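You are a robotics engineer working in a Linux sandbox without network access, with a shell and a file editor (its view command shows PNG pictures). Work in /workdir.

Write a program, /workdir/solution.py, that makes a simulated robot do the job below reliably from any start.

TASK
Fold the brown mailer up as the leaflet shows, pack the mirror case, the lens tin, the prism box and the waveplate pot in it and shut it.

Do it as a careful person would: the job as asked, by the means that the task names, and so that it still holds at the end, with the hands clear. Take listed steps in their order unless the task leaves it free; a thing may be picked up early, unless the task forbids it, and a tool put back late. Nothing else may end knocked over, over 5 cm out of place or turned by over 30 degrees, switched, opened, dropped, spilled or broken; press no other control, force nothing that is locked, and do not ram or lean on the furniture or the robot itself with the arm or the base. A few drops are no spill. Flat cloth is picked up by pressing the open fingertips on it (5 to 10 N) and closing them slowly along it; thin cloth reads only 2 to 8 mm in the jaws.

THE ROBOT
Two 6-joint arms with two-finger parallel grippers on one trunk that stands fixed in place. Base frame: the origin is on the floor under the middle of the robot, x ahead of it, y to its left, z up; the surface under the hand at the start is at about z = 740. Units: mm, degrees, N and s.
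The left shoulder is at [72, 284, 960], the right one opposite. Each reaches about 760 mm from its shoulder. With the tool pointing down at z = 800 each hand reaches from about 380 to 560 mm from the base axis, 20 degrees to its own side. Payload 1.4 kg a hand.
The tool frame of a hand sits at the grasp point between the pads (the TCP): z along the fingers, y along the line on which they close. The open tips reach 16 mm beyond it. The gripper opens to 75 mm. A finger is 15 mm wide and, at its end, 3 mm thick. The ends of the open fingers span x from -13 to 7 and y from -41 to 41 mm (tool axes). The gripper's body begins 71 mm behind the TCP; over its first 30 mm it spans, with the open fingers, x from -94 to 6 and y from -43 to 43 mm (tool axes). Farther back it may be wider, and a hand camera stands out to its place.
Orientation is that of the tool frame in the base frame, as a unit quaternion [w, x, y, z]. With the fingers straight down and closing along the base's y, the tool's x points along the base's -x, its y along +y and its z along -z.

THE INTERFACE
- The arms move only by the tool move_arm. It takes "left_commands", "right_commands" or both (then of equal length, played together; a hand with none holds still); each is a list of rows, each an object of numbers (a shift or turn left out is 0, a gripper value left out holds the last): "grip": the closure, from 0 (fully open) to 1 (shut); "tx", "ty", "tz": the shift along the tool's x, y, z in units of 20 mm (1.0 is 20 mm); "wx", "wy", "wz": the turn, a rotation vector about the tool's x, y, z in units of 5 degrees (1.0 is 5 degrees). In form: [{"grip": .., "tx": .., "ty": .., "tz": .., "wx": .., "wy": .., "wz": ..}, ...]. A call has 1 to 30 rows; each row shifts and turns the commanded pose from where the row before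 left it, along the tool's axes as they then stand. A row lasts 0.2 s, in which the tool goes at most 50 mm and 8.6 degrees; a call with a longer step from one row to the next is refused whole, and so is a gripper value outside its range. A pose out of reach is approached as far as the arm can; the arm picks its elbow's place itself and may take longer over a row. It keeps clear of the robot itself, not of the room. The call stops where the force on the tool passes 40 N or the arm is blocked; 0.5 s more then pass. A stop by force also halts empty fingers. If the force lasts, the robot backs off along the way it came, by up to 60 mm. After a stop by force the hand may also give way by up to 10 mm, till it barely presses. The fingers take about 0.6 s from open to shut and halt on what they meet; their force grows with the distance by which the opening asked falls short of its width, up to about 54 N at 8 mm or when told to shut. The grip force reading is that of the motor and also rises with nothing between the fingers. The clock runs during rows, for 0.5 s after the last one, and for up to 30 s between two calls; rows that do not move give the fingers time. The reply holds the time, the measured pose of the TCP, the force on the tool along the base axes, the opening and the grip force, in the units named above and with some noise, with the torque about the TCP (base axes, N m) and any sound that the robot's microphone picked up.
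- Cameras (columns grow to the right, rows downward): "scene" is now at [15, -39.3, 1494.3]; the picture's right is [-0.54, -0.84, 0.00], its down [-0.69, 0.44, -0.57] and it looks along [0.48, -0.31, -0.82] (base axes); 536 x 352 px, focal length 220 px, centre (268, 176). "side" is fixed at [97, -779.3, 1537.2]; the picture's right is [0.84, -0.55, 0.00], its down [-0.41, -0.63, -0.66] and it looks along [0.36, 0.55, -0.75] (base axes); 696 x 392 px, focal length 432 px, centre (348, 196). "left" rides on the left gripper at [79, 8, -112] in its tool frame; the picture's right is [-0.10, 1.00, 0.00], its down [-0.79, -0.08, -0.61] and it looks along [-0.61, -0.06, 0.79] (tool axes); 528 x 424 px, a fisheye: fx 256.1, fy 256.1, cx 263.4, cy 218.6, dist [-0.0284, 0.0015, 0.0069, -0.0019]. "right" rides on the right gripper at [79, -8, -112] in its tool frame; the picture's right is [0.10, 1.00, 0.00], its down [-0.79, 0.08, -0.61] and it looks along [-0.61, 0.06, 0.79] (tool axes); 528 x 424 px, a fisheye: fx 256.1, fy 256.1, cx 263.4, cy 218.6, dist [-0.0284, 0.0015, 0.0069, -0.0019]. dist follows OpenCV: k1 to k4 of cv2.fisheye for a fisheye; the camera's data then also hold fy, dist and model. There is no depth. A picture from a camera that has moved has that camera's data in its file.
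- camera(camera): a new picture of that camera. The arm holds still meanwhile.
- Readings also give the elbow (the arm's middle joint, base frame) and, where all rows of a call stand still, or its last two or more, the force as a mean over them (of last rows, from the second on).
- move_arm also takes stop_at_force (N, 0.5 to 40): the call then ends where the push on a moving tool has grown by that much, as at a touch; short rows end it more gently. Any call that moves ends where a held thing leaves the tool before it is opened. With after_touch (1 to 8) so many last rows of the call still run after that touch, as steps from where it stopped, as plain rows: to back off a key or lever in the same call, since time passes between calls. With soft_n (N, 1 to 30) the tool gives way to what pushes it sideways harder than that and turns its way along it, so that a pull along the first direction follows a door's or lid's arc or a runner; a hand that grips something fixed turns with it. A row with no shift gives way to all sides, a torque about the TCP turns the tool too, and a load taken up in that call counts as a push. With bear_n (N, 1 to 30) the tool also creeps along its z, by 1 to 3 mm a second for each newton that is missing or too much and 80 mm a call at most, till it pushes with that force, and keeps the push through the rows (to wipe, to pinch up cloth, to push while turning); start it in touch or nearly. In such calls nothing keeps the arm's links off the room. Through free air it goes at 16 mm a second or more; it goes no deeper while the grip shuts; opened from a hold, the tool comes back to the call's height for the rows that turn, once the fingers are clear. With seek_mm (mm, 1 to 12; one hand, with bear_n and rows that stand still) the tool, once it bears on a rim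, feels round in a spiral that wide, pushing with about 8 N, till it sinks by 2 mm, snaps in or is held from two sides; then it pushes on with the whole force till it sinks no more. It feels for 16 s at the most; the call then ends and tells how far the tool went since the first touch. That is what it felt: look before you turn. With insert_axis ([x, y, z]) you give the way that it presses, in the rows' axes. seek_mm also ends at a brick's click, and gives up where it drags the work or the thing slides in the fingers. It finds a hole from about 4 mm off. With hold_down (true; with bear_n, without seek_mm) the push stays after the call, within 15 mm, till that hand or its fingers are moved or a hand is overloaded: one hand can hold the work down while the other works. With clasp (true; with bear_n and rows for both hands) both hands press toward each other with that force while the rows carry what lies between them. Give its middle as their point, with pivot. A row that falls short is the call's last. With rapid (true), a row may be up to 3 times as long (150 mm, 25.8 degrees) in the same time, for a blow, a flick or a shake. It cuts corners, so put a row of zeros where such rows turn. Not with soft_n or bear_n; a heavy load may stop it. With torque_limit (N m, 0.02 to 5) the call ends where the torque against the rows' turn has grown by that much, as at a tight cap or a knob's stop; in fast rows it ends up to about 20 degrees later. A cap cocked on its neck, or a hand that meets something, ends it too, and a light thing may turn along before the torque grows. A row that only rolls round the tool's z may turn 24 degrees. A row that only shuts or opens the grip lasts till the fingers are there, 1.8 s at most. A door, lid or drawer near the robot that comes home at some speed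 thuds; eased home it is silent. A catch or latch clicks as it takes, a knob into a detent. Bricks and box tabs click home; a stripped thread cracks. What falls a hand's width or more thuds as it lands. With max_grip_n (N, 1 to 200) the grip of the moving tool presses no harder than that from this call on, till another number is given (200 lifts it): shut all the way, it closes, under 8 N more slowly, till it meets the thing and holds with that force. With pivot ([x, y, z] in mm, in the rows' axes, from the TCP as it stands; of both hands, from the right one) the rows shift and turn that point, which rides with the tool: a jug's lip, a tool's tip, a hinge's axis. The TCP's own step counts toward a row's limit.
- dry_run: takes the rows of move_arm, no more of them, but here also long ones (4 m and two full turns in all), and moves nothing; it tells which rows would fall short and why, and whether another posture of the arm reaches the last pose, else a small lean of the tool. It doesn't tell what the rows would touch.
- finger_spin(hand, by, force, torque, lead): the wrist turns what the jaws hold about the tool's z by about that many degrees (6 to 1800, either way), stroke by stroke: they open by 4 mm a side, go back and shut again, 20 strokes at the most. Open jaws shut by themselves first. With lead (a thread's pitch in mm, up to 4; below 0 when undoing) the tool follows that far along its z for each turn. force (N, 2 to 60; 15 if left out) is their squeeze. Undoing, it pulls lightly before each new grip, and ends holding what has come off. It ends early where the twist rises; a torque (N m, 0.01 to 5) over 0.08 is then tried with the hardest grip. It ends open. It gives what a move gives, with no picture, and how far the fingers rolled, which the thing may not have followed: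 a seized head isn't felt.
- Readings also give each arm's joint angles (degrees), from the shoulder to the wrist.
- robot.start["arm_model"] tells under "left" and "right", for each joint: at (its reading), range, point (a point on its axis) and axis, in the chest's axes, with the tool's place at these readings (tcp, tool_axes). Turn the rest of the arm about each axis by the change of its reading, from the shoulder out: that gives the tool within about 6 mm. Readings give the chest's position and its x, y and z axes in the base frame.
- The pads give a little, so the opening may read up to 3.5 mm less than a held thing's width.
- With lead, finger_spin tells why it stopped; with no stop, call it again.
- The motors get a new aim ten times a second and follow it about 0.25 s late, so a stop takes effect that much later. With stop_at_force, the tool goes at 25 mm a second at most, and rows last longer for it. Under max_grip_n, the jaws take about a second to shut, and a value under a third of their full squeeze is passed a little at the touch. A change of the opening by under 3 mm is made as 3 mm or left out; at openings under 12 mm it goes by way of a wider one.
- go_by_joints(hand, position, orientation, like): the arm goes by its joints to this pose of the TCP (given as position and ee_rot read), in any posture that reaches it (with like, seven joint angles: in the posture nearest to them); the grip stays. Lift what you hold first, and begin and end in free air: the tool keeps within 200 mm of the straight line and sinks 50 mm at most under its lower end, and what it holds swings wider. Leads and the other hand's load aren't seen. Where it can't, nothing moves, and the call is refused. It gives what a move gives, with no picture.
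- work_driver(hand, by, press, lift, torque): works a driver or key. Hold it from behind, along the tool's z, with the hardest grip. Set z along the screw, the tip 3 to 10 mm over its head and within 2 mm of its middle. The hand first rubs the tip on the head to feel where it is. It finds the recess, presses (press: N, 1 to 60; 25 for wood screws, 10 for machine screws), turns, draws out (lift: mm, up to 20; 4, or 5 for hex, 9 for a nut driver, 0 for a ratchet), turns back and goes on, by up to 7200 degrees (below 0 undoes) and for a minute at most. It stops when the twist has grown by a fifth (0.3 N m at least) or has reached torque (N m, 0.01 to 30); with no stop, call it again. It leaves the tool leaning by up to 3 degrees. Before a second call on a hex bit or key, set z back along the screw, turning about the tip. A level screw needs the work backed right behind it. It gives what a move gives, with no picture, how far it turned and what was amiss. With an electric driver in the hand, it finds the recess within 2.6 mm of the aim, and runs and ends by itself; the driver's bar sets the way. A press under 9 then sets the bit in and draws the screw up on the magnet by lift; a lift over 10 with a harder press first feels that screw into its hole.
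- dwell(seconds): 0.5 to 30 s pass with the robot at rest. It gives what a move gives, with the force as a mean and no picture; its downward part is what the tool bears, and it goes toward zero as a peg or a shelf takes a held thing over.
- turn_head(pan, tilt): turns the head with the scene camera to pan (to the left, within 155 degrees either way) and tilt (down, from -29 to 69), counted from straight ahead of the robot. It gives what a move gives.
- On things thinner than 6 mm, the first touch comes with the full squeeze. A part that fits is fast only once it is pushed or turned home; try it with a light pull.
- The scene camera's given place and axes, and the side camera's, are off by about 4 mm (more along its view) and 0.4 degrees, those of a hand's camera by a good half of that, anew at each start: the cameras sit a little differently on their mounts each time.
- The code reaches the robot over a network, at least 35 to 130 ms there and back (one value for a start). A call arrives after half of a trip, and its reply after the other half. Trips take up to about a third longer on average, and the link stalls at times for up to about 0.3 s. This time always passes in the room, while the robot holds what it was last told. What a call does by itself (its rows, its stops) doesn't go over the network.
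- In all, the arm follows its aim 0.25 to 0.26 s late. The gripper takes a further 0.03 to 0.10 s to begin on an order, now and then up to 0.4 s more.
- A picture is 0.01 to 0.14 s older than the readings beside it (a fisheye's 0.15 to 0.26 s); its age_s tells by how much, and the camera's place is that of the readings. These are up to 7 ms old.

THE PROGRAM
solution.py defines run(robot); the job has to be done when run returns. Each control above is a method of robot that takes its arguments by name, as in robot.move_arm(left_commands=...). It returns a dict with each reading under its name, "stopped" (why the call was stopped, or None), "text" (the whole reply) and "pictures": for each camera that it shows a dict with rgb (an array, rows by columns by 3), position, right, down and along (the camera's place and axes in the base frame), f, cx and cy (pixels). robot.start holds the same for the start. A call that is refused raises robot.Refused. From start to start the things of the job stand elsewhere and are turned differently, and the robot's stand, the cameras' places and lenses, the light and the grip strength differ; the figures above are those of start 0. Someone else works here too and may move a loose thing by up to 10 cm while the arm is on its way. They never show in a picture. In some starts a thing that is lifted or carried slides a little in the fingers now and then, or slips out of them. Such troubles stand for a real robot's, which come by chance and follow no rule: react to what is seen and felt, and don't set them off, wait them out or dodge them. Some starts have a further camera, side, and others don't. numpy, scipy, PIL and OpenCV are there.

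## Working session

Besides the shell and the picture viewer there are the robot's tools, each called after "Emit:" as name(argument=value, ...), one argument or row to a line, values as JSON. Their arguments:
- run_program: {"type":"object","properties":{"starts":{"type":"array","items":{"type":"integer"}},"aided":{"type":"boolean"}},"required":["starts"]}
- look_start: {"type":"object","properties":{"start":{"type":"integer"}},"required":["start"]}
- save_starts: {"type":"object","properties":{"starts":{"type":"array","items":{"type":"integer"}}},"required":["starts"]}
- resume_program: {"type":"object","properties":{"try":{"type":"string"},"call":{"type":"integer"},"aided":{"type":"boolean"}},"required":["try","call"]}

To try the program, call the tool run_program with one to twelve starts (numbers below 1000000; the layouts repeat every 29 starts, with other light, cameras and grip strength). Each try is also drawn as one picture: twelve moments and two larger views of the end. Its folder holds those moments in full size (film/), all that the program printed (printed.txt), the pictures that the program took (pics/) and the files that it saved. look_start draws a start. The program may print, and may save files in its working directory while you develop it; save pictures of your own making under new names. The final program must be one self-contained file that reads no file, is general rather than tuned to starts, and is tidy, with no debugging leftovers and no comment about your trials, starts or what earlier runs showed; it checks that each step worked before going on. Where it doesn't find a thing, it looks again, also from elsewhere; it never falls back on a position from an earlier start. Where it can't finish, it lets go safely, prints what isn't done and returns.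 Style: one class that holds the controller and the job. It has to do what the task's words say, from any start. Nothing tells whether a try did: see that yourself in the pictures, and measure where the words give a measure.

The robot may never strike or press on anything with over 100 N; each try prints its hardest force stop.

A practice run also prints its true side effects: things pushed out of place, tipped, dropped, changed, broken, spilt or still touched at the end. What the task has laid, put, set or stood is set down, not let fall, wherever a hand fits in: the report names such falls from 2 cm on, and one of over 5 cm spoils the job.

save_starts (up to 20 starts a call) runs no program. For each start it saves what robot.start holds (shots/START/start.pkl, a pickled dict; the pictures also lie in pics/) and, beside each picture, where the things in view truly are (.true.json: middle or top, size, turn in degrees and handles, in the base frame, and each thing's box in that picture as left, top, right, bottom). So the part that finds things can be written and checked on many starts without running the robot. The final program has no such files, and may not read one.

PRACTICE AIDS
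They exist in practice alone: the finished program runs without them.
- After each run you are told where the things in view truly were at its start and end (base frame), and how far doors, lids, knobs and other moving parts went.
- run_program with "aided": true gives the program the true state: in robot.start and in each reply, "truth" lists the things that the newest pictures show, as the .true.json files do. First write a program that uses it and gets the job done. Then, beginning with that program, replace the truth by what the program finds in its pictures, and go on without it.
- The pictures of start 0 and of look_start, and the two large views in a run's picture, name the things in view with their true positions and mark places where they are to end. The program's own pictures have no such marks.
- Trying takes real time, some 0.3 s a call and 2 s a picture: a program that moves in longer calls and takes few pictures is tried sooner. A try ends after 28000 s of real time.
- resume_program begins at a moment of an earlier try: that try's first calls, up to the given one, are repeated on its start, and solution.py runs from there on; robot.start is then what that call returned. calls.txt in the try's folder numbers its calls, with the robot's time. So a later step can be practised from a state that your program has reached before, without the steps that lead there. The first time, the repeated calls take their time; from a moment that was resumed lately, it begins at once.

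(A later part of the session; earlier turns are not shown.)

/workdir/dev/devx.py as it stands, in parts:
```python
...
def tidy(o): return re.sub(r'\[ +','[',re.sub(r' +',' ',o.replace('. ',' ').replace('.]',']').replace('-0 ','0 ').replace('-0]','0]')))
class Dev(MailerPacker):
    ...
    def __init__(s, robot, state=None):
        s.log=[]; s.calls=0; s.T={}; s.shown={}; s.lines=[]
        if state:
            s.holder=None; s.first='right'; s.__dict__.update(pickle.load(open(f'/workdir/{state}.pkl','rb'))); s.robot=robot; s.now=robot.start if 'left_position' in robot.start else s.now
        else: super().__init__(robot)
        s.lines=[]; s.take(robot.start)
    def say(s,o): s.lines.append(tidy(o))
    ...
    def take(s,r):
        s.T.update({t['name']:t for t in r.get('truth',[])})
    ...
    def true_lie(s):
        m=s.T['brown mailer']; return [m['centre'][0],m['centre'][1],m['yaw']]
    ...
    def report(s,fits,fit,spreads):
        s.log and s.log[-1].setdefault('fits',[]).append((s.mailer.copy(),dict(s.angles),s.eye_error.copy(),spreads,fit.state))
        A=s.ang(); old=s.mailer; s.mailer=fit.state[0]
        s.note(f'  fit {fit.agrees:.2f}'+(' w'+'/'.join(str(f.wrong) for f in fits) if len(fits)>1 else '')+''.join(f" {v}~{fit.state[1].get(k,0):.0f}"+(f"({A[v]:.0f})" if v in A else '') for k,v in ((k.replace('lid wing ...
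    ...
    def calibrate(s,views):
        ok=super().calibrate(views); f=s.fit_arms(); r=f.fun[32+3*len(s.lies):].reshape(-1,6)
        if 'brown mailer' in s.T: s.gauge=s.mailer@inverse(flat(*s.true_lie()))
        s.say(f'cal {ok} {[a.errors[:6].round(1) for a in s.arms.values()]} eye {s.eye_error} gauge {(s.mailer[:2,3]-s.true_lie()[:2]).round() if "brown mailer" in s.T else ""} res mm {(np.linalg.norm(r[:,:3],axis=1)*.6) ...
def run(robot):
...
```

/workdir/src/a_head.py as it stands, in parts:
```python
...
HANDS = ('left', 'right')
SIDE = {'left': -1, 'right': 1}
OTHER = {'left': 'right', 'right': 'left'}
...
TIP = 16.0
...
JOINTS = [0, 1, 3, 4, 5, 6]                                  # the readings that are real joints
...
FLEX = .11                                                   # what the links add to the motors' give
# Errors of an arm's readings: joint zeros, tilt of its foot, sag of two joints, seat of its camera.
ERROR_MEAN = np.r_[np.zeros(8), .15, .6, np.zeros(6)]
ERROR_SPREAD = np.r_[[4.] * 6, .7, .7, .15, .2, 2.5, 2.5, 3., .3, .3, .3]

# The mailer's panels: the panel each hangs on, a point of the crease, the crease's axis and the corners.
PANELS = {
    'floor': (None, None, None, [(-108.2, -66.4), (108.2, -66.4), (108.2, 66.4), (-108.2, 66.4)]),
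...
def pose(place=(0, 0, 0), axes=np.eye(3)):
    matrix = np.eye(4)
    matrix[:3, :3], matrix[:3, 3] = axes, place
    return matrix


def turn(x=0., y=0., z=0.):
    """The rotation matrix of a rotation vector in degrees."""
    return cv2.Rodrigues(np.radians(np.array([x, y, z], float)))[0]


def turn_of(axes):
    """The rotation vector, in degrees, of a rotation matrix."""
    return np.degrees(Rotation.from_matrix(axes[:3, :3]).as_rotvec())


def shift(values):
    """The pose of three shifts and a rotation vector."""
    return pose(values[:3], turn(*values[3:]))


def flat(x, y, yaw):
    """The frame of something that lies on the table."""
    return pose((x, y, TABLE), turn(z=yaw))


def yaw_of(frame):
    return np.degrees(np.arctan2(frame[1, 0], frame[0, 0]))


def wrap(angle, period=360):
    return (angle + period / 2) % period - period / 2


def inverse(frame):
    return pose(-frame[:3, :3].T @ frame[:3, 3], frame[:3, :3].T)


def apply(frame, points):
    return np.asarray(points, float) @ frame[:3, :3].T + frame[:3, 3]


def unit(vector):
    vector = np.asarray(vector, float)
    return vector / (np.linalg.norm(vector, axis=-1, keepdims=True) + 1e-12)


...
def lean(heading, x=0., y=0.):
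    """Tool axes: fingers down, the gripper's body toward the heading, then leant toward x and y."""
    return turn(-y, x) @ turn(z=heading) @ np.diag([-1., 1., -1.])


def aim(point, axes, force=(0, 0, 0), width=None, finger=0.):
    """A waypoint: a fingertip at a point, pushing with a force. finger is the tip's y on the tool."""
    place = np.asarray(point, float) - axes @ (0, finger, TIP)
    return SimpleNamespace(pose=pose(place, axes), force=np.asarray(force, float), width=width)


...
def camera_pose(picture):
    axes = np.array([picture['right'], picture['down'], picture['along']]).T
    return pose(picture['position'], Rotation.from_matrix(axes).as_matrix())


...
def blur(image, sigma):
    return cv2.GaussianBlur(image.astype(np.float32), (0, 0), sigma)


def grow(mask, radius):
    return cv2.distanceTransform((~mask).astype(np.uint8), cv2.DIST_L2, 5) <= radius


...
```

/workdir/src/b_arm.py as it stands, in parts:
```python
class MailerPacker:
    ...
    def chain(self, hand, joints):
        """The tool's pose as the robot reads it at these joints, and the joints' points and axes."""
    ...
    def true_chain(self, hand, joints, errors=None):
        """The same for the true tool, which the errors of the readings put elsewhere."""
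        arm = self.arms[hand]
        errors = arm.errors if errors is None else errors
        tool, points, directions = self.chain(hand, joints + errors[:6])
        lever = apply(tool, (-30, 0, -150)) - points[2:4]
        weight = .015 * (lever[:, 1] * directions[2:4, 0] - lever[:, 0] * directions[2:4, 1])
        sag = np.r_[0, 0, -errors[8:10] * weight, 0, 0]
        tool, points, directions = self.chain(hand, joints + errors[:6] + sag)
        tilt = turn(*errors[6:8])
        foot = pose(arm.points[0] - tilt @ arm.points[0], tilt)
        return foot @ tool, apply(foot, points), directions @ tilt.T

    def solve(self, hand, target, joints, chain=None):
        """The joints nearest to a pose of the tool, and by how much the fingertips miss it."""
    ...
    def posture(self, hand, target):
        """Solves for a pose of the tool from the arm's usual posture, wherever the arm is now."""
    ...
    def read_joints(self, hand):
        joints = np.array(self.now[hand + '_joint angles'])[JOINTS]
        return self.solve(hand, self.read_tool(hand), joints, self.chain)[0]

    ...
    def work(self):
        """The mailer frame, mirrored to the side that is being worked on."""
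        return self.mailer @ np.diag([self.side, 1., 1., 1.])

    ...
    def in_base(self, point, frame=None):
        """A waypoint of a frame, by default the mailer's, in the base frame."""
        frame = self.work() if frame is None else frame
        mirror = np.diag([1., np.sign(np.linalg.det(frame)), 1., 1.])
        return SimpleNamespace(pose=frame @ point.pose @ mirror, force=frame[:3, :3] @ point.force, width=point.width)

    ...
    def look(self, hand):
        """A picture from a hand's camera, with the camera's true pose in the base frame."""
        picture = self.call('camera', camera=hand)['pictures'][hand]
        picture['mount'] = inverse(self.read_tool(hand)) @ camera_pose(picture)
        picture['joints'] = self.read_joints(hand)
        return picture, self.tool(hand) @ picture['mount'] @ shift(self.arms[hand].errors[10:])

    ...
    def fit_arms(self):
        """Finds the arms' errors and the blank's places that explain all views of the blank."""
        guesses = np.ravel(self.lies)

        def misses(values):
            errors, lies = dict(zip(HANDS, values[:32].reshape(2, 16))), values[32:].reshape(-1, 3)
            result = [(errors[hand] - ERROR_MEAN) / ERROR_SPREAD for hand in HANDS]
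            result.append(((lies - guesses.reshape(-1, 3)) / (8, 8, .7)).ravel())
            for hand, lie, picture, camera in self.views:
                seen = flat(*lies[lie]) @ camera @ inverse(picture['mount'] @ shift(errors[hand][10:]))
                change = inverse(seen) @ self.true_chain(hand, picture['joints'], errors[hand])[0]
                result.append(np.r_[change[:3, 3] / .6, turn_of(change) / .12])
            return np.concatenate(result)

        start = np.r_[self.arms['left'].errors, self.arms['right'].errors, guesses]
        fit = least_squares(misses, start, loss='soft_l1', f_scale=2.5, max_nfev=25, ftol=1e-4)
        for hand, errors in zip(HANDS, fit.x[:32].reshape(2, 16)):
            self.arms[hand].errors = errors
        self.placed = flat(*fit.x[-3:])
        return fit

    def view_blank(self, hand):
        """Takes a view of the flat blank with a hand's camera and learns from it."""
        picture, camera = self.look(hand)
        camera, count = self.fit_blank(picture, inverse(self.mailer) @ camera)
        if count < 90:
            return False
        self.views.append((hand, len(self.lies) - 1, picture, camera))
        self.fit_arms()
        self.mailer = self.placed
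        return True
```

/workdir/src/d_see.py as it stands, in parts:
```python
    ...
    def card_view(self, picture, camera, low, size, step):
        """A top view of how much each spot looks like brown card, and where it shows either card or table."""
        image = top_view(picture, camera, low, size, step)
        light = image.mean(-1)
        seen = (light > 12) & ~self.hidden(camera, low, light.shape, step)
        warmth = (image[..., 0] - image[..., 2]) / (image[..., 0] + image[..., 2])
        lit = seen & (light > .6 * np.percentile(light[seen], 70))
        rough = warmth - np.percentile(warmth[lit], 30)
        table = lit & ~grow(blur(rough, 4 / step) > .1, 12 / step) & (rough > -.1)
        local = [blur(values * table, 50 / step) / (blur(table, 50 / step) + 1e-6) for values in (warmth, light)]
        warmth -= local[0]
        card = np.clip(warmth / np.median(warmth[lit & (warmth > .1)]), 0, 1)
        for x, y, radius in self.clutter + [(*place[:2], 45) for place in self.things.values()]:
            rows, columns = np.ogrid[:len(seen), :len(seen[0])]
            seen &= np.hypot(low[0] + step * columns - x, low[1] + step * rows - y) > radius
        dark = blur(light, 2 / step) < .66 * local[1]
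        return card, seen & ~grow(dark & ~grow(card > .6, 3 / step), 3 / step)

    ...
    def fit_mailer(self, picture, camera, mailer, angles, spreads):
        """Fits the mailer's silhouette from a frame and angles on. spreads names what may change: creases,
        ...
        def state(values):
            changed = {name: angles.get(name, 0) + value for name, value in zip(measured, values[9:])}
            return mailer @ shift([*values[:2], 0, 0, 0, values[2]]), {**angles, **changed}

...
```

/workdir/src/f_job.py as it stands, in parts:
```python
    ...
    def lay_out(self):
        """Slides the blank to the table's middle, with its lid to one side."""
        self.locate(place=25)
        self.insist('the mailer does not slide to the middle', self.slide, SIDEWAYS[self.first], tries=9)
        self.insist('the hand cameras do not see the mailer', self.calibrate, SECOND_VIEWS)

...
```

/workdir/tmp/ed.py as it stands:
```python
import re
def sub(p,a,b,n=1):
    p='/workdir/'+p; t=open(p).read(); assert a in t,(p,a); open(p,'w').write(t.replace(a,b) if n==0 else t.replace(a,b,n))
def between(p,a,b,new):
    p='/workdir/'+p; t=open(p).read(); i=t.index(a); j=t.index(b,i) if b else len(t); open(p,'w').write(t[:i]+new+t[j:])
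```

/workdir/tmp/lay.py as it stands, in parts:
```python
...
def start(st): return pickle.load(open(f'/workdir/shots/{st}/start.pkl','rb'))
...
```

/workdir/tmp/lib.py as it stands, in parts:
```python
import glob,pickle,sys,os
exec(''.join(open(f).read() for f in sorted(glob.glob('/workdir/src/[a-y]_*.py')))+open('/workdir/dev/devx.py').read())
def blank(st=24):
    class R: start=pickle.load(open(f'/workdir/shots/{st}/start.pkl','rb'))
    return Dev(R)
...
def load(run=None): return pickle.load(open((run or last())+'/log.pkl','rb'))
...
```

View /workdir/tmp/a.png

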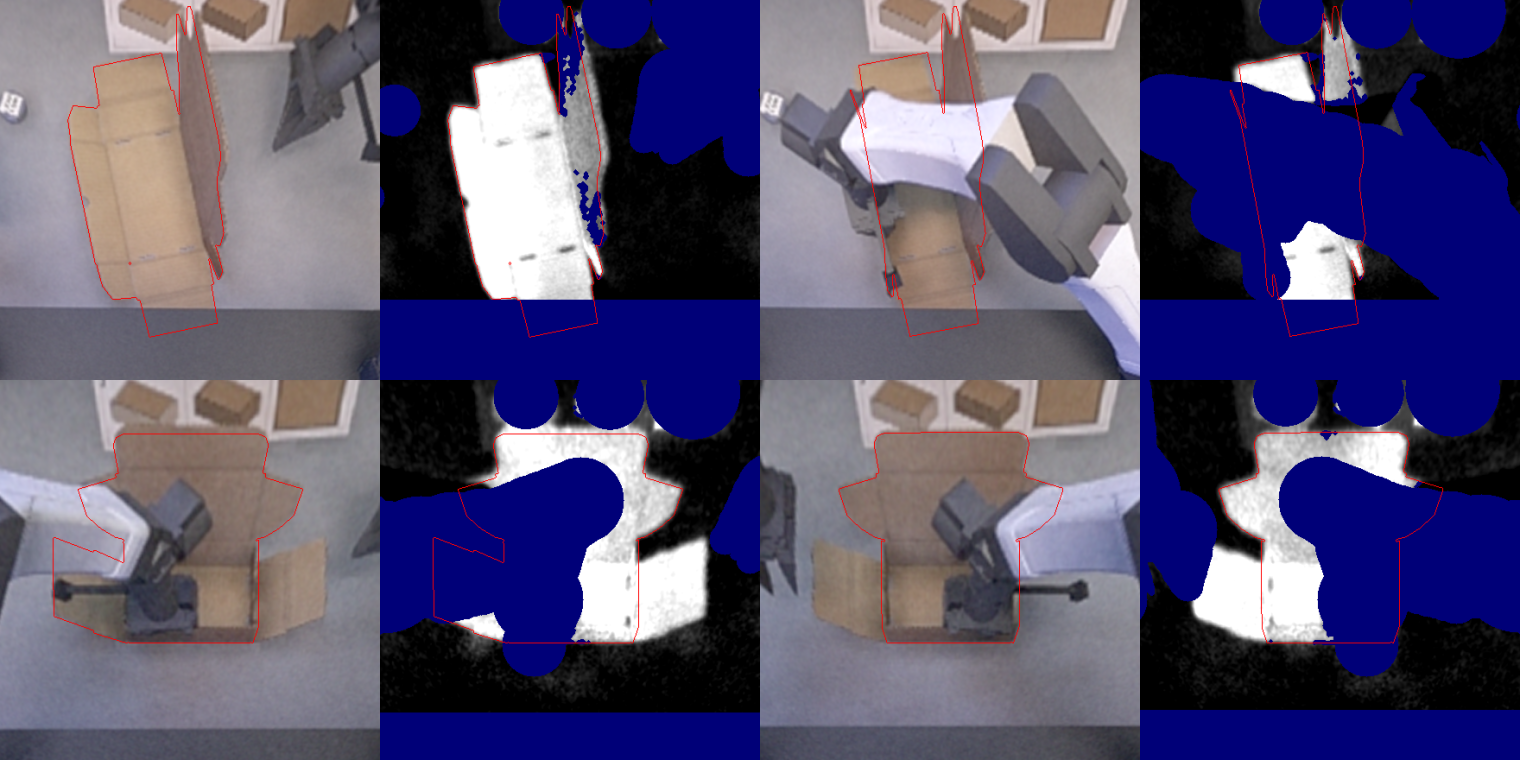

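```bash
cd /workdir && python3 - <<'EOF'
exec(open('tmp/ed.py').read())
sub('src/d_see.py',"""        card = np.clip(warmth / np.median(warmth[lit & (warmth > .1)]), 0, 1)
""","""        usual = np.median(warmth[lit & (warmth > .1)])
        core = seen & ~grow(blur(warmth, 2 / step) < .3 * usual, 3 / step)
        nearby = (blur(warmth * core, 4 / step) + .02 * usual) / (blur(core, 4 / step) + .02)
        card = np.clip(warmth / np.clip(nearby, .45 * usual, usual), 0, 1)
""")
sub('src/d_see.py',"where it shows either card or table.\"\"\"","where it shows either card or table.\n\n        Card in shade is less brown, so each spot is compared with the card next to it.\n        \"\"\"")
sub('dev/devx.py',"s.eye_error.copy(),spreads,fit.state))","s.eye_error.copy(),spreads,(fit.state[0],dict(fit.state[1]))))")
EOF
python3 tmp/reg.py 061; cat > tmp/t1.py <<'EOF'
exec(open('/workdir/tmp/lib.py').read())
L=load('/workdir/runs/061_start2'); s=blank()
for e in L:
    if e['call'] in (219,224):
        M,A,eye,spreads,(M2,A2)=e['fits'][-1]; s.now=e['now']; s.clutter=e['clutter']; s.things=e['things']
        for h in HANDS: s.arms[h].errors=e['errors'][h]
        p=e['reply']['pictures']['scene']; cam=camera_pose(p)@shift(eye); m=e['T']['brown mailer']; print(m, {k[13:]:v['now'] for k,v in e['T'].items() if 'now' in v})
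        for M0 in (M,flat(*m['centre'][:2],m['yaw'])):
            f=s.fit_mailer(p,cam,M0,A,spreads); D=inverse(f.state[0])@flat(*m['centre'][:2],m['yaw']); print(f.agrees,f.wrong,D[:2,3],yaw_of(D),f.state[1])
EOF
python3 tmp/t1.py
```

```text
061_start1 9 agrees min 0.82 mean 0.912 spread [6.1 2.3 0.7]
    #144 0.82 w1764 d=-16,-4,2.5 
061_start12 19 agrees min 0.80 mean 0.892 spread [5.3 1.9 0.5]
    #18 0.85 w1461 d=2,-1,-0.2 
    #39 0.85 w1465 d=2,-1,-0.2 
    #143 0.80 w1649 d=-4,-3,-0.8 
    #171 0.84 w1677 d=-7,-5,-1.2 FW+61 BW+1
061_start2 16 agrees min 0.83 mean 0.918 spread [1.5 1.6 0.3]
    #152 0.83 w1292 d=-3,4,1.1 
    #224 0.87 w773 d=2,-2,0.5 FW-3 BW-0
    #225 0.87 w784 d=3,-2,0.4 FW-3 BW-0
061_start3 13 agrees min 0.81 mean 0.904 spread [4.8 5.4 1.1]
    #128 0.81 w1770 d=19,-11,-3.4 
061_start5 12 agrees min 0.81 mean 0.906 spread [6.  4.4 0.4]
    #18 0.83 w1881 d=6,10,0.1 
    #39 0.83 w1826 d=6,10,0.1 
    #152 0.81 w1783 d=-14,2,0.7 
061_start8 2 agrees min 0.94 mean 0.937 spread [0.1 0.  0. ]
{'name': 'brown mailer', 'centre': [383.0, 38.0, 741.0], 'size': [216.0, 133.0, 3.0], 'yaw': -168.0, 'tilt': 0, 'foot_top_z': [740.0, 743.0]} {'right back ear': -11.8, 'right outer wall': 0.1, 'right wall top': -0.0, 'back wall': 85.1, 'right inner wall': -0.1, 'right lid wing': 0.2, 'right front ear': -10.1, 'lid': 0.6, 'front wall': 86.3, 'left back ear': -11.8, 'tuck flap': -0.5, 'left lid wing': 0.1, 'left inner wall': 0.1, 'left wall top': -0.5, 'left outer wall': 0.0, 'left front ear': -23.4, '': -0.0}
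0.9180373963166034 586 [1.1 0.1] 0.8334996207638766 {'front wall': np.float64(86.52573371276993), 'back wall': np.float64(84.61703886119979), 'left back ear': -9.555555555555555, 'right back ear': -9.555555555555555, 'lid': np.float64(1.3974394873479736), 'left front ear': -9.666666666666666, 'right front ear': -9.666666666666666}
0.9186763881099271 582 [1.1 0.2] 0.8481587671776716 {'front wall': np.float64(86.57089372389663), 'back wall': np.float64(84.3757032900827), 'left back ear': -9.555555555555555, 'right back ear': -9.555555555555555, 'lid': np.float64(1.692631873599745), 'left front ear': -9.666666666666666, 'right front ear': -9.666666666666666}
{'name': 'brown mailer', 'centre': [383.0, 37.0, 741.0], 'size': [216.0, 133.0, 3.0], 'yaw': -168.0, 'tilt': 0, 'foot_top_z': [740.0, 743.0]} {'right back ear': -11.8, 'right outer wall': 0.1, 'right wall top': -0.0, 'back wall': 84.5, 'right inner wall': -0.1, 'right lid wing': 0.2, 'right front ear': -10.1, 'lid': 0.6, 'front wall': 88.4, 'left back ear': -11.8, 'tuck flap': -0.5, 'left lid wing': 0.1, 'left inner wall': 0.1, 'left wall top': -0.5, 'left outer wall': 0.0, 'left front ear': -10.1, '': -0.0}
0.8678226264923252 782 [ 2.1 -1.7] 0.5254587136668901 {'front wall': np.float64(85.47101962078668), 'back wall': np.float64(84.34600596848713), 'left back ear': -9.555555555555555, 'right back ear': -9.555555555555555, 'lid': np.float64(1.3455102264931584), 'left front ear': -9.666666666666666, 'right front ear': -9.666666666666666}
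0.8668766103635843 806 [ 2.2 -1.5] 0.507445993284478 {'front wall': np.float64(85.47101936036853), 'back wall': np.float64(84.29775068115242), 'left back ear': -9.555555555555555, 'right back ear': -9.555555555555555, 'lid': np.float64(1.3455102264931584), 'left front ear': -9.666666666666666, 'right front ear': -9.666666666666666}
```

```bash
cd /workdir && python3 - <<'EOF'
exec(open('tmp/ed.py').read())
between('src/d_see.py',"        core = seen & ~grow","        for x, y, radius in self.clutter","""        smooth = blur(warmth, 2 / step)
        nearby = cv2.dilate(smooth * seen, np.ones((int(14 / step) | 1,) * 2))
        card = np.clip(warmth / np.clip(nearby, .5 * usual, usual), ~grow(smooth < .35 * usual, 6 / step), 1)
""")
EOF
python3 tmp/reg.py 061; python3 tmp/f.py r061_start5 189 18
```

```text
061_start1 9 agrees min 0.83 mean 0.926 spread [6.1 2.4 0.7]
    #144 0.83 w1762 d=-17,-4,2.5 
061_start12 19 agrees min 0.82 mean 0.900 spread [5.  1.9 0.4]
    #143 0.82 w1628 d=-3,-4,-0.7 
    #171 0.85 w1653 d=-7,-5,-1.3 FW+57 BW+1
061_start2 16 agrees min 0.84 mean 0.925 spread [1.4 1.6 0.3]
    #152 0.84 w1272 d=-3,4,1.0 
    #224 0.86 w991 d=2,-2,0.4 FW-3 BW-0
    #225 0.85 w963 d=2,-2,0.4 FW-3 BW-0
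061_start3 13 agrees min 0.82 mean 0.929 spread [4.8 5.4 1.1]
    #128 0.82 w1780 d=19,-11,-3.5 
061_start5 12 agrees min 0.83 mean 0.928 spread [6.1 4.3 0.4]
    #152 0.83 w1730 d=-14,2,0.6 
061_start8 2 agrees min 0.97 mean 0.966 spread [0.1 0.  0. ]
```

View /workdir/tmp/a.png

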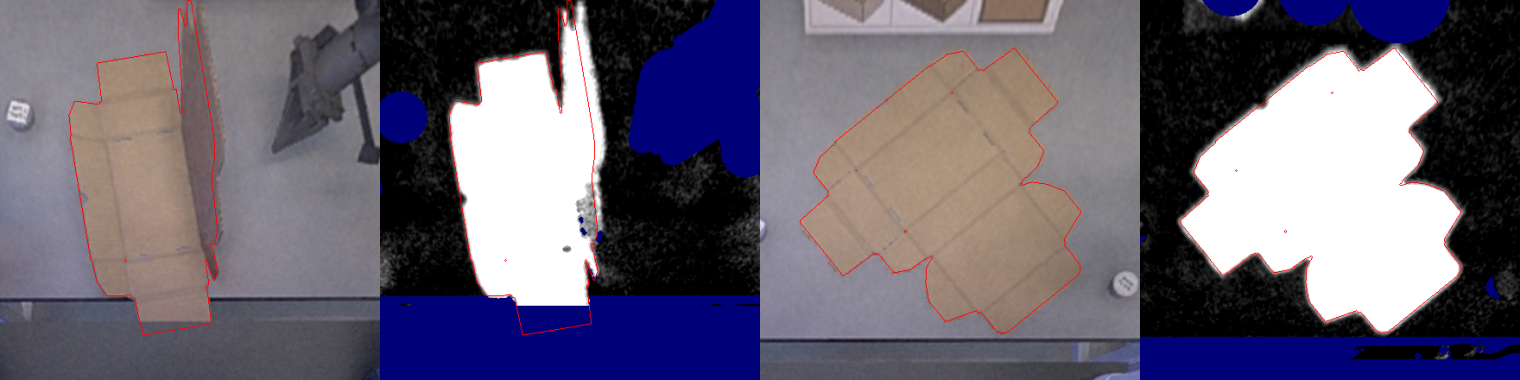

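```bash
cd /workdir && python3 tmp/reg.py 061_start3 061_start1 -v | cut -c1-70 | head -40; grep -h "^cal\|#128\|#127" runs/061_start3/notes.txt | cut -c1-260;  grep -h "^cal\|#144" runs/061_start1/notes.txt | cut -c1-260; python3 tmp/f.py r061_start3 128 125
```

```text
061_start3 13 agrees min 0.82 mean 0.929 spread [4.8 5.4 1.1]
    #18 0.95 w927 d=3,-0,0.3 
    #39 0.95 w924 d=3,-0,0.3 
    #78 0.96 w1202 d=19,-1,-2.0 
    #90 0.94 w843 d=14,-14,-2.8 
    #102 0.94 w701 d=14,-15,-2.4 
    #123 0.94 w691 d=14,-15,-2.4 
    #128 0.82 w1780 d=19,-11,-3.5 
    #156 0.92 w765 d=17,-13,-2.6 FW+4 BW-0
    #164 0.92 w944 d=16,-13,-2.6 FW+4 BW-4 LID+2
    #169 0.92 w754 d=16,-12,-2.5 FW+4 BW-1
    #177 0.94 w443 d=14,-12,-3.0 FW+2 BW-0 LID-0
    #182 0.93 w393 d=14,-12,-3.0 FW+11 BW-1
    #190 0.94 w446 d=12,-12,-2.4 FW+3 BW+1 LID-1
061_start1 9 agrees min 0.83 mean 0.926 spread [6.1 2.4 0.7]
    #18 0.97 w722 d=0,0,-0.0 
    #39 0.96 w731 d=0,0,-0.0 
    #144 0.83 w1762 d=-17,-4,2.5 
    #172 0.92 w1264 d=-16,-7,0.8 FW-0 BW+1
    #181 0.93 w576 d=-13,-5,1.4 FW-6 BW+2 LID-2
    #186 0.93 w417 d=-13,-5,1.5 FW-5 BW+2
    #195 0.92 w486 d=-14,-5,1.1 FW-6 BW+2 LID-1
    #200 0.94 w335 d=-12,-5,1.3 FW+2 BW+2
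    #209 0.92 w326 d=-11,-1,1.1 FW+4 BW-11 LID+5
061_start12 19 agrees min 0.82 mean 0.900 spread [5.  1.9 0.4]
    #18 0.89 w1147 d=2,-1,-0.2 
    #39 0.89 w1093 d=2,-1,-0.2 
    #117 0.94 w760 d=-8,-6,-0.3 
    #138 0.93 w1043 d=-8,-6,-0.4 
    #143 0.82 w1628 d=-3,-4,-0.7 
    #171 0.85 w1653 d=-7,-5,-1.3 FW+57 BW+1
    #180 0.92 w745 d=-4,-6,-1.0 FW+1 BW+0 LID+0
    #184 0.88 w620 d=-1,-1,-0.9 BW-1
    #194 0.92 w612 d=-4,-6,-1.1 FW+2 BW+1 LID-0
    #195 0.92 w617 d=-4,-7,-1.1 FW+2 BW+1 LID-0
    #200 0.88 w779 d=-6,-7,-0.8 FW-2 BW+2
    #203 0.89 w1346 d=5,-7,0.4 FW-2 BW+3
    #217 0.92 w747 d=5,-6,-0.2 FW+1 BW+3 LID-3
    #222 0.89 w1449 d=5,-5,-0.2 FW-2 BW+2
    #238 0.92 w819 d=5,-5,0.1 BW+2 LO+0
cal True [array([-2.4, 0.2, -1.2, 7.2, 1.1, -1.1]), array([3.2, 0 , -0.5, -0.5, 0.6, -0.2])] eye [-0.5 12.7 0 0.2 -1 -2 ] gauge [-6 18] res mm [0.9 0.7 1.3 0.7 0.5 0.8 0.8]
cal True [array([-2.4, 0.4, 0.2, 6.8, 1.7, -0.9]), array([3 , 0.2, 0.5, -0.9, 0.5, -0.4])] eye [3.5 16 -3.9 0.2 -1.2 -2.2] gauge [-15 17] res mm [2.2 0.7 1.4 0.5 0.8 1.6 1.1 0.9 2.6 1.5 0.5 1 1.6 1.6 1.1]
 fit 0.95 #128 d=-0,0,0
cal True [array([1.6, -0.3, 0 , 0.5, 0.2, -0.6]), array([-1 , 0.3, -0.7, 4 , 1.9, -4.3])] eye [1.2 9.6 -4.6 -0.1 0.7 1.3] gauge [-11 -8] res mm [0.9 0.7 0.9 0.6 0.6 1.2 0.6 0.7]
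cal True [array([1.7, -0.2, 0.7, 0.4, 0.1, -0.6]), array([-0.9, 0.5, 0.3, 3.9, 1.9, -4.3])] eye [-1.8 15.1 -5.9 0.1 0.9 1.4] gauge [-13 -10] res mm [0.4 0.7 1.7 0.9 0.5 1.3 1.1 0.7 0.7 1.1 1 1.2 0.7 2 0.7 1.4]
 fit 0.95 #144 d=-0,-0,-0Traceback (most recent call last):
  File "/workdir/tmp/f.py", line 6, in <module>
    i=[k for k,e in enumerate(L) if e['call']==c][0]; e=L[i]; n=L[min(i+1,len(L)-1)]; p=e['reply']['pictures']['scene']
                                                                                        ~~~~~~~~~~~~~~~~~~~~~~^^^^^^^^^
KeyError: 'scene'
```

View /workdir/tmp/a.png

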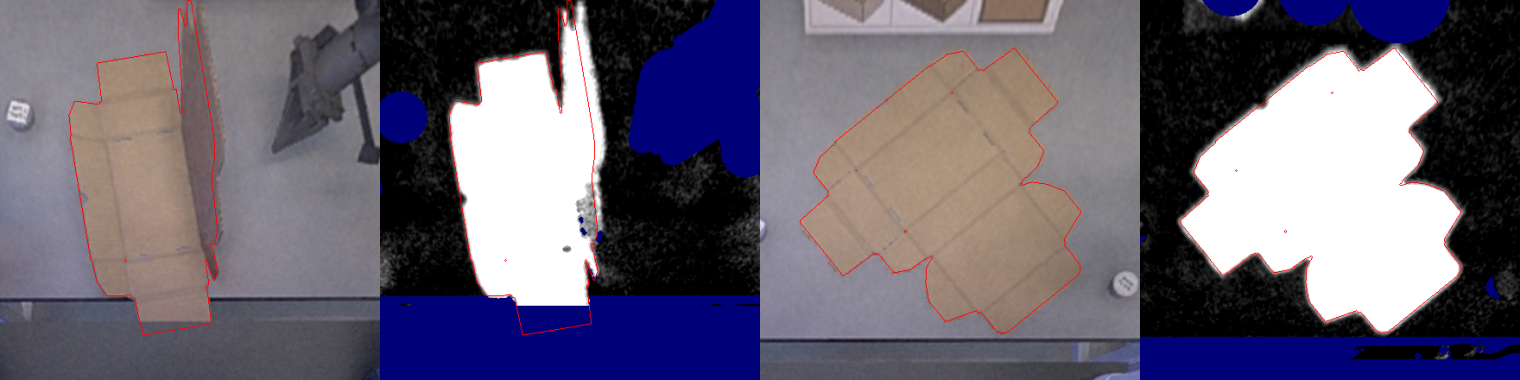

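```bash
cd /workdir && cat > tmp/cal2.py <<'EOF'
exec(open('/workdir/tmp/lib.py').read())
def data(run):
    S=pickle.load(open(run+'/lay_out.pkl','rb')); s=blank(); s.__dict__.update(S); L=load(run); out={h:[] for h in HANDS}
    for hand,lie,pic,cam in s.views:
        e=[e for e in L if e['name']=='camera' and hand in e['reply']['pictures'] and np.array_equal(e['reply']['pictures'][hand]['rgb'],pic['rgb'])][0]
        m=e['T']['brown mailer']; out[hand].append((flat(*m['centre'][:2],m['yaw'])@cam,pic,lie))
    return s,out
def fit(s,hand,views,extra):
    names={'foot':3,'tool':3,'gain':6,'len':4,'lie':6}; sp=np.r_[ERROR_SPREAD,np.concatenate([[extra.get(k,1e-4)]*n for k,n in names.items()])]; arm=s.arms[hand]
    def miss(v):
        r=[(v-np.r_[ERROR_MEAN,np.zeros(22)])/sp]; foot,tool,gain,ln,lie=np.split(v[16:],np.cumsum(list(names.values()))[:-1])
        for cam,pic,k in views:
            T,P,Dn=s.true_chain(hand,pic['joints']+gain*(pic['joints']-[0,25,95,55,90,0])/50,v[:16])
            T=pose(foot+ln[0]*unit(P[2]-P[1])+ln[1]*unit(P[3]-P[2])+ln[2]*unit(P[4]-P[3]))@T@pose(tool)
            q=lie[3*min(k,1):][:3]; c=pose((q[0]*.3,q[1]*.3,0))@pose((400,0,0))@pose(axes=turn(z=q[2]*.3))@pose((-400,0,0))@cam
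            ch=inverse(c@inverse(pic['mount']@shift(v[10:16])))@T; r.append(np.r_[ch[:3,3]/.6,turn_of(ch)/.12])
        return np.concatenate(r)
    f=least_squares(miss,np.r_[arm.errors,np.zeros(22)]); return f
if __name__=='__main__':
  for run in sorted(glob.glob('/workdir/runs/061*'))+glob.glob('/workdir/runs/058*'):
    if not os.path.exists(run+'/lay_out.pkl'): continue
    s,D=data(run)
    for hand in HANDS:
        o=f'{run[-10:]} {hand[0]} n{len(D[hand])}'
        for ex in ({},{'foot':15},{'tool':15},{'gain':1},{'len':10},{'foot':15,'tool':15}):
            f=fit(s,hand,D[hand],{**ex,'lie':1}); o+=f' {2*f.cost:6.0f}'
        print(o,tidy(f'{f.x[:6].round(1)} tilt{f.x[6:8].round(1)} foot{f.x[16:19].round(0)} tool{f.x[19:22].round(0)}'))
EOF
python3 tmp/cal2.py
```

```text
061_start1 l n8     59     31     59     37     46     31 [-0.4 -0.7 0.9 0.4 0.2 -0.9] tilt[0.3 -0.2] foot[6 -3 -2] tool[1 0 -2]
061_start1 r n8    483     29    467    229    207     26 [0.5 -0.6 0.9 4.1 2 -4.5] tilt[-0.1 -0.4] foot[25 5 -5] tool[0 -3 -3]
61_start12 l n8     42     33     40     34     41     31 [-0.3 -0.3 0.3 -1.6 0.2 -2.7] tilt[0.1 -0.1] foot[-5 -3 1] tool[3 2 -1]
61_start12 r n8     92     36     88     67     44     34 [0 -0.8 0.4 -3.2 -0.5 0.7] tilt[-0.4 -0.1] foot[-9 -1 -1] tool[2 3 0]
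061_start2 l n8     58     52     54     52     56     48 [0.2 0 0.6 -1.8 0.8 -2.8] tilt[0.4 -0.5] foot[-4 -3 0] tool[-3 -2 5]
061_start2 r n8     56     44     53     42     54     40 [-0.1 -0.3 0.2 0.7 -0.8 3 ] tilt[-0.3 -0.3] foot[5 -3 -2] tool[2 1 -6]
061_start3 l n7    525     43    448    264    245     42 [-0.2 -0.9 0.7 7.4 1.7 -1.2] tilt[0.7 -0.1] foot[31 -8 -8] tool[1 0 -1]
061_start3 r n8     50     42     49     28     46     41 [0.2 0.2 0.5 -1.2 0.7 -0.9] tilt[-0.1 -0.7] foot[2 0 2] tool[2 2 0]
061_start5 l n8    118     54    116     74     76     53 [-0.5 -0.5 1 1.5 -1.1 -1.2] tilt[0.6 -0.3] foot[10 0 -2] tool[-2 -2 -1]
061_start5 r n8    178     40    170     81    121     38 [0.6 0.4 0.7 1 2.2 -3.5] tilt[0 -0.8] foot[10 3 2] tool[-1 1 3]
058_start0 l n8    163     53    159     95     81     52 [0 0.3 0.6 1.7 0.6 -2.5] tilt[0.1 -0.7] foot[10 -3 -2] tool[3 -1 -1]
058_start0 r n8    150     39    147     71    113     39 [0.3 0.3 0.2 2 0.9 -2.6] tilt[-0.2 -0.8] foot[10 1 -1] tool[1 1 0]
58_start10 l n8     60     35     59     35     47     34 [0.5 0.2 0.3 0.2 2.2 -1.4] tilt[-0.1 -0.5] foot[4 -3 -1] tool[1 2 -2]
58_start10 r n8     82     37     79     62     55     37 [0.1 -0.7 0.8 -3.7 0.7 -1.7] tilt[-0.2 -0.3] foot[-10 2 0] tool[1 2 -1]
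058_start3 l n8    913     66    883    436    346     66 [0.2 -0.9 0.8 7.4 1.7 -1.1] tilt[0.8 -0.1] foot[32 -6 -9] tool[1 0 -2]
058_start3 r n8     49     38     48     27     43     37 [0 0.2 0.7 -1.4 0.8 -0.8] tilt[-0.1 -0.7] foot[1 2 3] tool[2 2 0]
```

```bash
cd /workdir && cat > tmp/cal3.py <<'EOF'
src=open('/workdir/tmp/cal2.py').read(); exec(src[:src.index("if __name__")])
X=[];Y=[]
for run in sorted(glob.glob('/workdir/runs/061*'))+glob.glob('/workdir/runs/058*'):
    if not os.path.exists(run+'/lay_out.pkl'): continue
    s,D=data(run); st=pickle.load(open(f"/workdir/shots/{run.split('start')[1]}/start.pkl",'rb'))
    for hand in HANDS:
        f=fit(s,hand,D[hand],{'foot':25,'lie':1}); v=f.x; q=np.array(st[hand+'_joint angles'])[JOINTS]
        off=lambda q:(pose(v[16:19])@s.true_chain(hand,q,v[:16])[0])[:3,3]-s.chain(hand,q)[0][:3,3]
        qs=[s.solve(hand,aim(p,lean(0)).pose,np.array([0,25,95,55,90,0.]),s.chain)[0] for p in ((300,-SIDE[hand]*300,940),(400,-SIDE[hand]*150,800),(450,-SIDE[hand]*300,760))]
        print(run[-7:],hand[0],tidy(f'q0 {q.round()} e{v[:6].round(1)} tilt{v[6:8].round(1)} sag{v[8:10].round(2)} cam{v[10:16].round(1)} foot{v[16:19].round()} at start {off(q).round()} '+' '.join(str(off(k).round()) for k in qs)))
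        X.append(v)
X=np.array(X); print(X.mean(0)[:19].round(2).tolist()); print(X.std(0)[:19].round(2).tolist())
EOF
python3 tmp/cal3.py
```

```text
_start1 l q0 [13 9 86 85 90 13] e[-0.4 -0.7 0.9 0.4 0.2 -0.9] tilt[0.3 -0.2] sag[0.1 0.6] cam[0 0.6 -1.5 0 0 0 ] foot[6 -3 -2] at start [-1 1 -3] [-2 0 -3] [0 4 -1] [-1 2 0]
_start1 r q0 [34 21 86 73 90 34] e[0.5 -0.6 0.8 4.1 2 -4.6] tilt[-0.1 -0.4] sag[0.1 0.6] cam[-2.8 1.1 -2.3 0 0.1 0.2] foot[25 5 -5] at start [9 -13 -2] [4 -2 -1] [7 -9 1] [5 -1 2]
start12 l q0 [-44 24 82 74 90 -43] e[-0.3 -0.3 0.3 -1.6 0.2 -2.7] tilt[0.1 -0.1] sag[0.1 0.7] cam[1.3 -1.6 -2.8 0.1 -0.2 -0.2] foot[-5 -3 1] at start [-4 3 0] [-1 1 -1] [0 0 0] [0 2 0]
start12 r q0 [42 13 81 86 90 42] e[-0.1 -0.8 0.4 -3.2 -0.5 0.8] tilt[-0.4 -0.1] sag[0.1 0.6] cam[2.6 -1.5 -1.4 0 0.2 0 ] foot[-10 -1 -1] at start [-3 8 -3] [1 1 -2] [1 4 -1] [2 0 1]
_start2 l q0 [-17 7 96 78 91 -16] e[0.2 -0.1 0.7 -1.8 0.8 -2.7] tilt[0.4 -0.5] sag[0 0.6] cam[-1.1 -0.2 5.6 -0.1 -0.1 0 ] foot[-3 -4 -1] at start [1 1 -2] [1 0 -3] [1 -1 -2] [2 0 0]
_start2 r q0 [12 7 94 79 90 12] e[-0.2 -0.2 0.1 0.8 -0.8 3 ] tilt[-0.3 -0.3] sag[0.1 0.6] cam[1.2 1.5 -5.1 -0.1 0 0 ] foot[5 -3 -2] at start [-1 0 -1] [0 1 -1] [0 -2 0] [1 0 1]
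_start3 l q0 [49 25 80 74 90 48] e[-0.2 -1 0.8 7.4 1.7 -1.2] tilt[0.7 -0.1] sag[0.1 0.7] cam[-0.4 -0.3 -1.1 0.1 0 0 ] foot[31 -8 -9] at start [13 22 -5] [-3 -2 0] [2 12 0] [-1 0 3]
_start3 r q0 [3 -3 108 76 90 3] e[0.2 0.2 0.5 -1.2 0.7 -0.8] tilt[-0.1 -0.7] sag[0.1 0.6] cam[2.1 -0.9 -1.1 0.1 0.2 0.1] foot[2 0 2] at start [3 -1 -1] [2 -1 0] [3 -2 1] [2 -1 2]
_start5 l q0 [49 27 77 76 90 49] e[-0.5 -0.5 1 1.5 -1.1 -1.1] tilt[0.7 -0.3] sag[0.1 0.6] cam[-2.1 2 1 -0.4 0.1 0.1] foot[10 0 -2] at start [3 8 -4] [-1 -1 -2] [0 6 -1] [0 2 1]
_start5 r q0 [1 15 94 71 90 0] e[0.6 0.4 0.7 0.9 2.2 -3.5] tilt[0 -0.8] sag[0.1 0.6] cam[0.5 -0.8 3.5 0.2 0.1 0.1] foot[10 4 1] at start [2 -3 0] [2 -3 0] [3 -6 0] [2 -2 2]
_start0 l q0 [52 33 68 79 90 52] e[0 0.3 0.6 1.7 0.6 -2.4] tilt[0.1 -0.7] sag[0 0.6] cam[-1.2 -1.4 -2.2 0 0.2 0.2] foot[10 -3 -2] at start [6 7 -4] [0 0 -1] [2 4 -1] [1 1 0]
_start0 r q0 [-13 -2 113 69 90 -13] e[0.3 0.3 0.2 2 0.9 -2.6] tilt[-0.2 -0.8] sag[0.1 0.6] cam[0.9 -0.7 -0.5 -0.3 0.1 0 ] foot[10 1 -1] at start [0 0 0] [0 -2 1] [1 -6 1] [1 -2 2]
start10 l q0 [30 15 80 84 90 30] e[0.5 0.2 0.3 0.2 2.2 -1.4] tilt[-0.1 -0.5] sag[0.1 0.7] cam[1.4 -0.1 -2.4 0 0.2 0.1] foot[4 -3 -1] at start [3 3 -2] [1 3 -1] [3 3 -1] [1 1 0]
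start10 r q0 [33 18 89 73 90 32] e[0.1 -0.6 0.8 -3.6 0.7 -1.6] tilt[-0.2 -0.3] sag[0.1 0.5] cam[1.5 -0.1 -0.8 -0.3 0.1 0 ] foot[-10 2 0] at start [-1 5 -3] [0 -1 -3] [0 3 -1] [1 -1 0]
_start3 l q0 [49 25 80 74 90 48] e[0.2 -1 0.8 7.4 1.7 -1 ] tilt[0.8 -0.1] sag[0 0.7] cam[-0.4 0.2 -1.9 0 -0.1 0 ] foot[32 -6 -9] at start [13 22 -6] [-1 -2 -1] [4 12 -1] [1 0 3]
_start3 r q0 [3 -3 108 76 90 3] e[0 0.2 0.7 -1.4 0.8 -0.8] tilt[-0.1 -0.7] sag[0.2 0.6] cam[2 -0.9 -1 0.1 0.2 0.1] foot[1 2 3] at start [2 -1 -1] [1 -1 0] [2 -2 1] [1 -2 2]
[0.06, -0.26, 0.61, 0.85, 0.76, -1.47, 0.09, -0.42, 0.08, 0.62, 0.34, -0.19, -0.88, -0.02, 0.07, 0.04, 7.45, -1.24, -1.67]
[0.3, 0.46, 0.25, 3.15, 0.99, 1.7, 0.36, 0.24, 0.04, 0.04, 1.52, 1.02, 2.43, 0.15, 0.11, 0.08, 12.34, 3.41, 3.26]
```

```bash
cd /workdir && python3 - <<'EOF'
exec(open('tmp/ed.py').read())
between('src/a_head.py',"# Errors of an arm's readings","\n# The mailer's panels","""# Errors of an arm's readings: joint zeros, tilt of its foot, sag of two joints, seat of its camera, shift of its foot.
ERROR_MEAN = np.r_[0, -.2, .5, 0, 0, 0, 0, -.3, .1, .62, np.zeros(9)]
ERROR_SPREAD = np.r_[.6, .7, .6, 4.5, 3, 3.5, .5, .5, .08, .1, 2.5, 2.5, 3., .3, .3, .3, 30, 30, 30]
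AHEAD = np.array([0., 5, 98, 77, 90, 0])                     # the posture in which the tool's place reads true
""")
sub('src/b_arm.py',"foot = pose(arm.points[0] - tilt @ arm.points[0], tilt)","foot = pose(arm.points[0] - tilt @ arm.points[0] + errors[16:], tilt)")
sub('src/b_arm.py',"shift(self.arms[hand].errors[10:])","shift(self.arms[hand].errors[10:16])")
between('src/b_arm.py',"        guesses = np.ravel(self.lies)","    def view_blank","""        def unpack(values):
            errors, lies = np.split(values, [2 * len(ERROR_MEAN)])
            return dict(zip(HANDS, errors.reshape(2, -1))), lies.reshape(-1, 3)

        def misses(values):
            errors, lies = unpack(values)
            result = [((lies - self.lies) / (8, 8, .7)).ravel()]
            for hand in HANDS:
                off = self.true_chain(hand, AHEAD, errors[hand])[0] - self.chain(hand, AHEAD)[0]
                result += [(errors[hand] - ERROR_MEAN) / ERROR_SPREAD, off[:3, 3] / 2.5]
            for hand, lie, picture, camera in self.views:
                seen = flat(*lies[lie]) @ camera @ inverse(picture['mount'] @ shift(errors[hand][10:16]))
                change = inverse(seen) @ self.true_chain(hand, picture['joints'], errors[hand])[0]
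                result.append(np.r_[change[:3, 3] / .6, turn_of(change) / .12])
            return np.concatenate(result)

        start = np.r_[self.arms['left'].errors, self.arms['right'].errors, np.ravel(self.lies)]
        fit = least_squares(misses, start, loss='soft_l1', f_scale=2.5, max_nfev=25, ftol=1e-4)
        errors, lies = unpack(fit.x)
        for hand in HANDS:
            self.arms[hand].errors = errors[hand]
        self.placed = flat(*lies[-1])
        return fit

""")
sub('dev/devx.py',"r=f.fun[32+3*len(s.lies):]","r=f.fun[44+3*len(s.lies):]")
sub('dev/devx.py',"        s.lines=[]; s.take(robot.start)","        for a in s.arms.values(): a.errors=np.r_[a.errors,0,0,0][:19]\n        s.lines=[]; s.take(robot.start)")
sub('dev/devx.py',"""gauge {(s.mailer[:2,3]-s.true_lie()[:2]).round() if""","""gauge {np.r_[s.mailer[:2,3]-s.true_lie()[:2],yaw_of(s.gauge)] if""")
for f in ('tmp/f.py','tmp/reg.py'): sub(f,"errors=e['errors'][h]","errors=np.r_[e['errors'][h],0,0,0][:19]")
EOF
cat > tmp/cal4.py <<'EOF'
exec(open('/workdir/tmp/lib.py').read())
import time
for run in sorted(glob.glob('/workdir/runs/061*'))+glob.glob('/workdir/runs/058*'):
    if not os.path.exists(run+'/lay_out.pkl'): continue
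    S=pickle.load(open(run+'/lay_out.pkl','rb')); s=blank(); s.__dict__.update(S); old={h:np.r_[s.arms[h].errors,0,0,0] for h in HANDS}; oldM=s.mailer
    V=s.views; lies=s.lies; m=s.T['brown mailer']; Tr=flat(*m['centre'][:2],m['yaw'])
    for a in s.arms.values(): a.errors=ERROR_MEAN.copy()
    s.lies=[lies[0],[m['centre'][0]+3,m['centre'][1]-3,lies[-1][2]+wrap(m['yaw']-lies[-1][2])+.3]]
    t=time.time()
    for n in range(1,len(V)+1): s.views=V[:n]; f=s.fit_arms()
    r=f.fun[44+6:].reshape(-1,6); G=s.placed@inverse(Tr)
    o=f'{run[-7:]} {time.time()-t:.1f}s gauge {np.r_[s.placed[:2,3]-Tr[:2,3],yaw_of(G)]} res {np.linalg.norm(r[:,:3],axis=1).max()*.6:.1f}mm {np.linalg.norm(r[:,3:],axis=1).max()*.12:.2f}deg'
    w=OTHER[s.first]; s.side=SIDE[s.first]; new=s.arms[w].errors; s.arms[w].errors=old[w]; s.mailer=oldM
    q=s.posture(w,s.in_base(aim((0,303,9),lean(0,0,55))).pose)[0]; s.arms[w].errors=new; s.mailer=s.placed
    print(tidy(o+f' old entry was really {apply(inverse(s.work())@s.true_chain(w,q)[0],(0,0,TIP))} q {q.round()}'))
EOF
python3 tmp/cal4.py
```

```text
_start1 10.7s gauge [-0.9 0.2 -0.3] res 1.4mm 0.26deg old entry was really [1.3 301.1 9.4] q [-11 81 41 85 40 -35]
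start12 12.0s gauge [-0.3 -0.6 -0.3] res 1.3mm 0.33deg old entry was really [-0.5 302.6 8.9] q [-10 81 40 86 42 -33]
_start2 11.5s gauge [-1.4 0.2 0.3] res 1.4mm 0.27deg old entry was really [0.3 302.7 9 ] q [-11 76 53 81 42 -41]
_start3 11.0s gauge [-0.6 1 -0.2] res 1.4mm 0.29deg old entry was really [2 300.3 8.7] q [-10 78 48 78 39 -36]
_start5 15.1s gauge [-0.5 0.7 -0.3] res 1.8mm 0.33deg old entry was really [-0.2 302.7 9.1] q [-13 76 52 79 39 -32]
_start0 12.2s gauge [-0.7 -0.3 0.1] res 1.1mm 0.28deg old entry was really [-0.2 302.6 9.6] q [-12 73 58 75 40 -32]
start10 12.9s gauge [0.4 -0.4 0.3] res 1.3mm 0.32deg old entry was really [0.3 302 9.2] q [-12 76 53 79 38 -33]
_start3 11.0s gauge [-0.5 1.5 0.3] res 1.9mm 0.30deg old entry was really [1.7 300.3 9.1] q [-10 77 49 77 39 -36]
```

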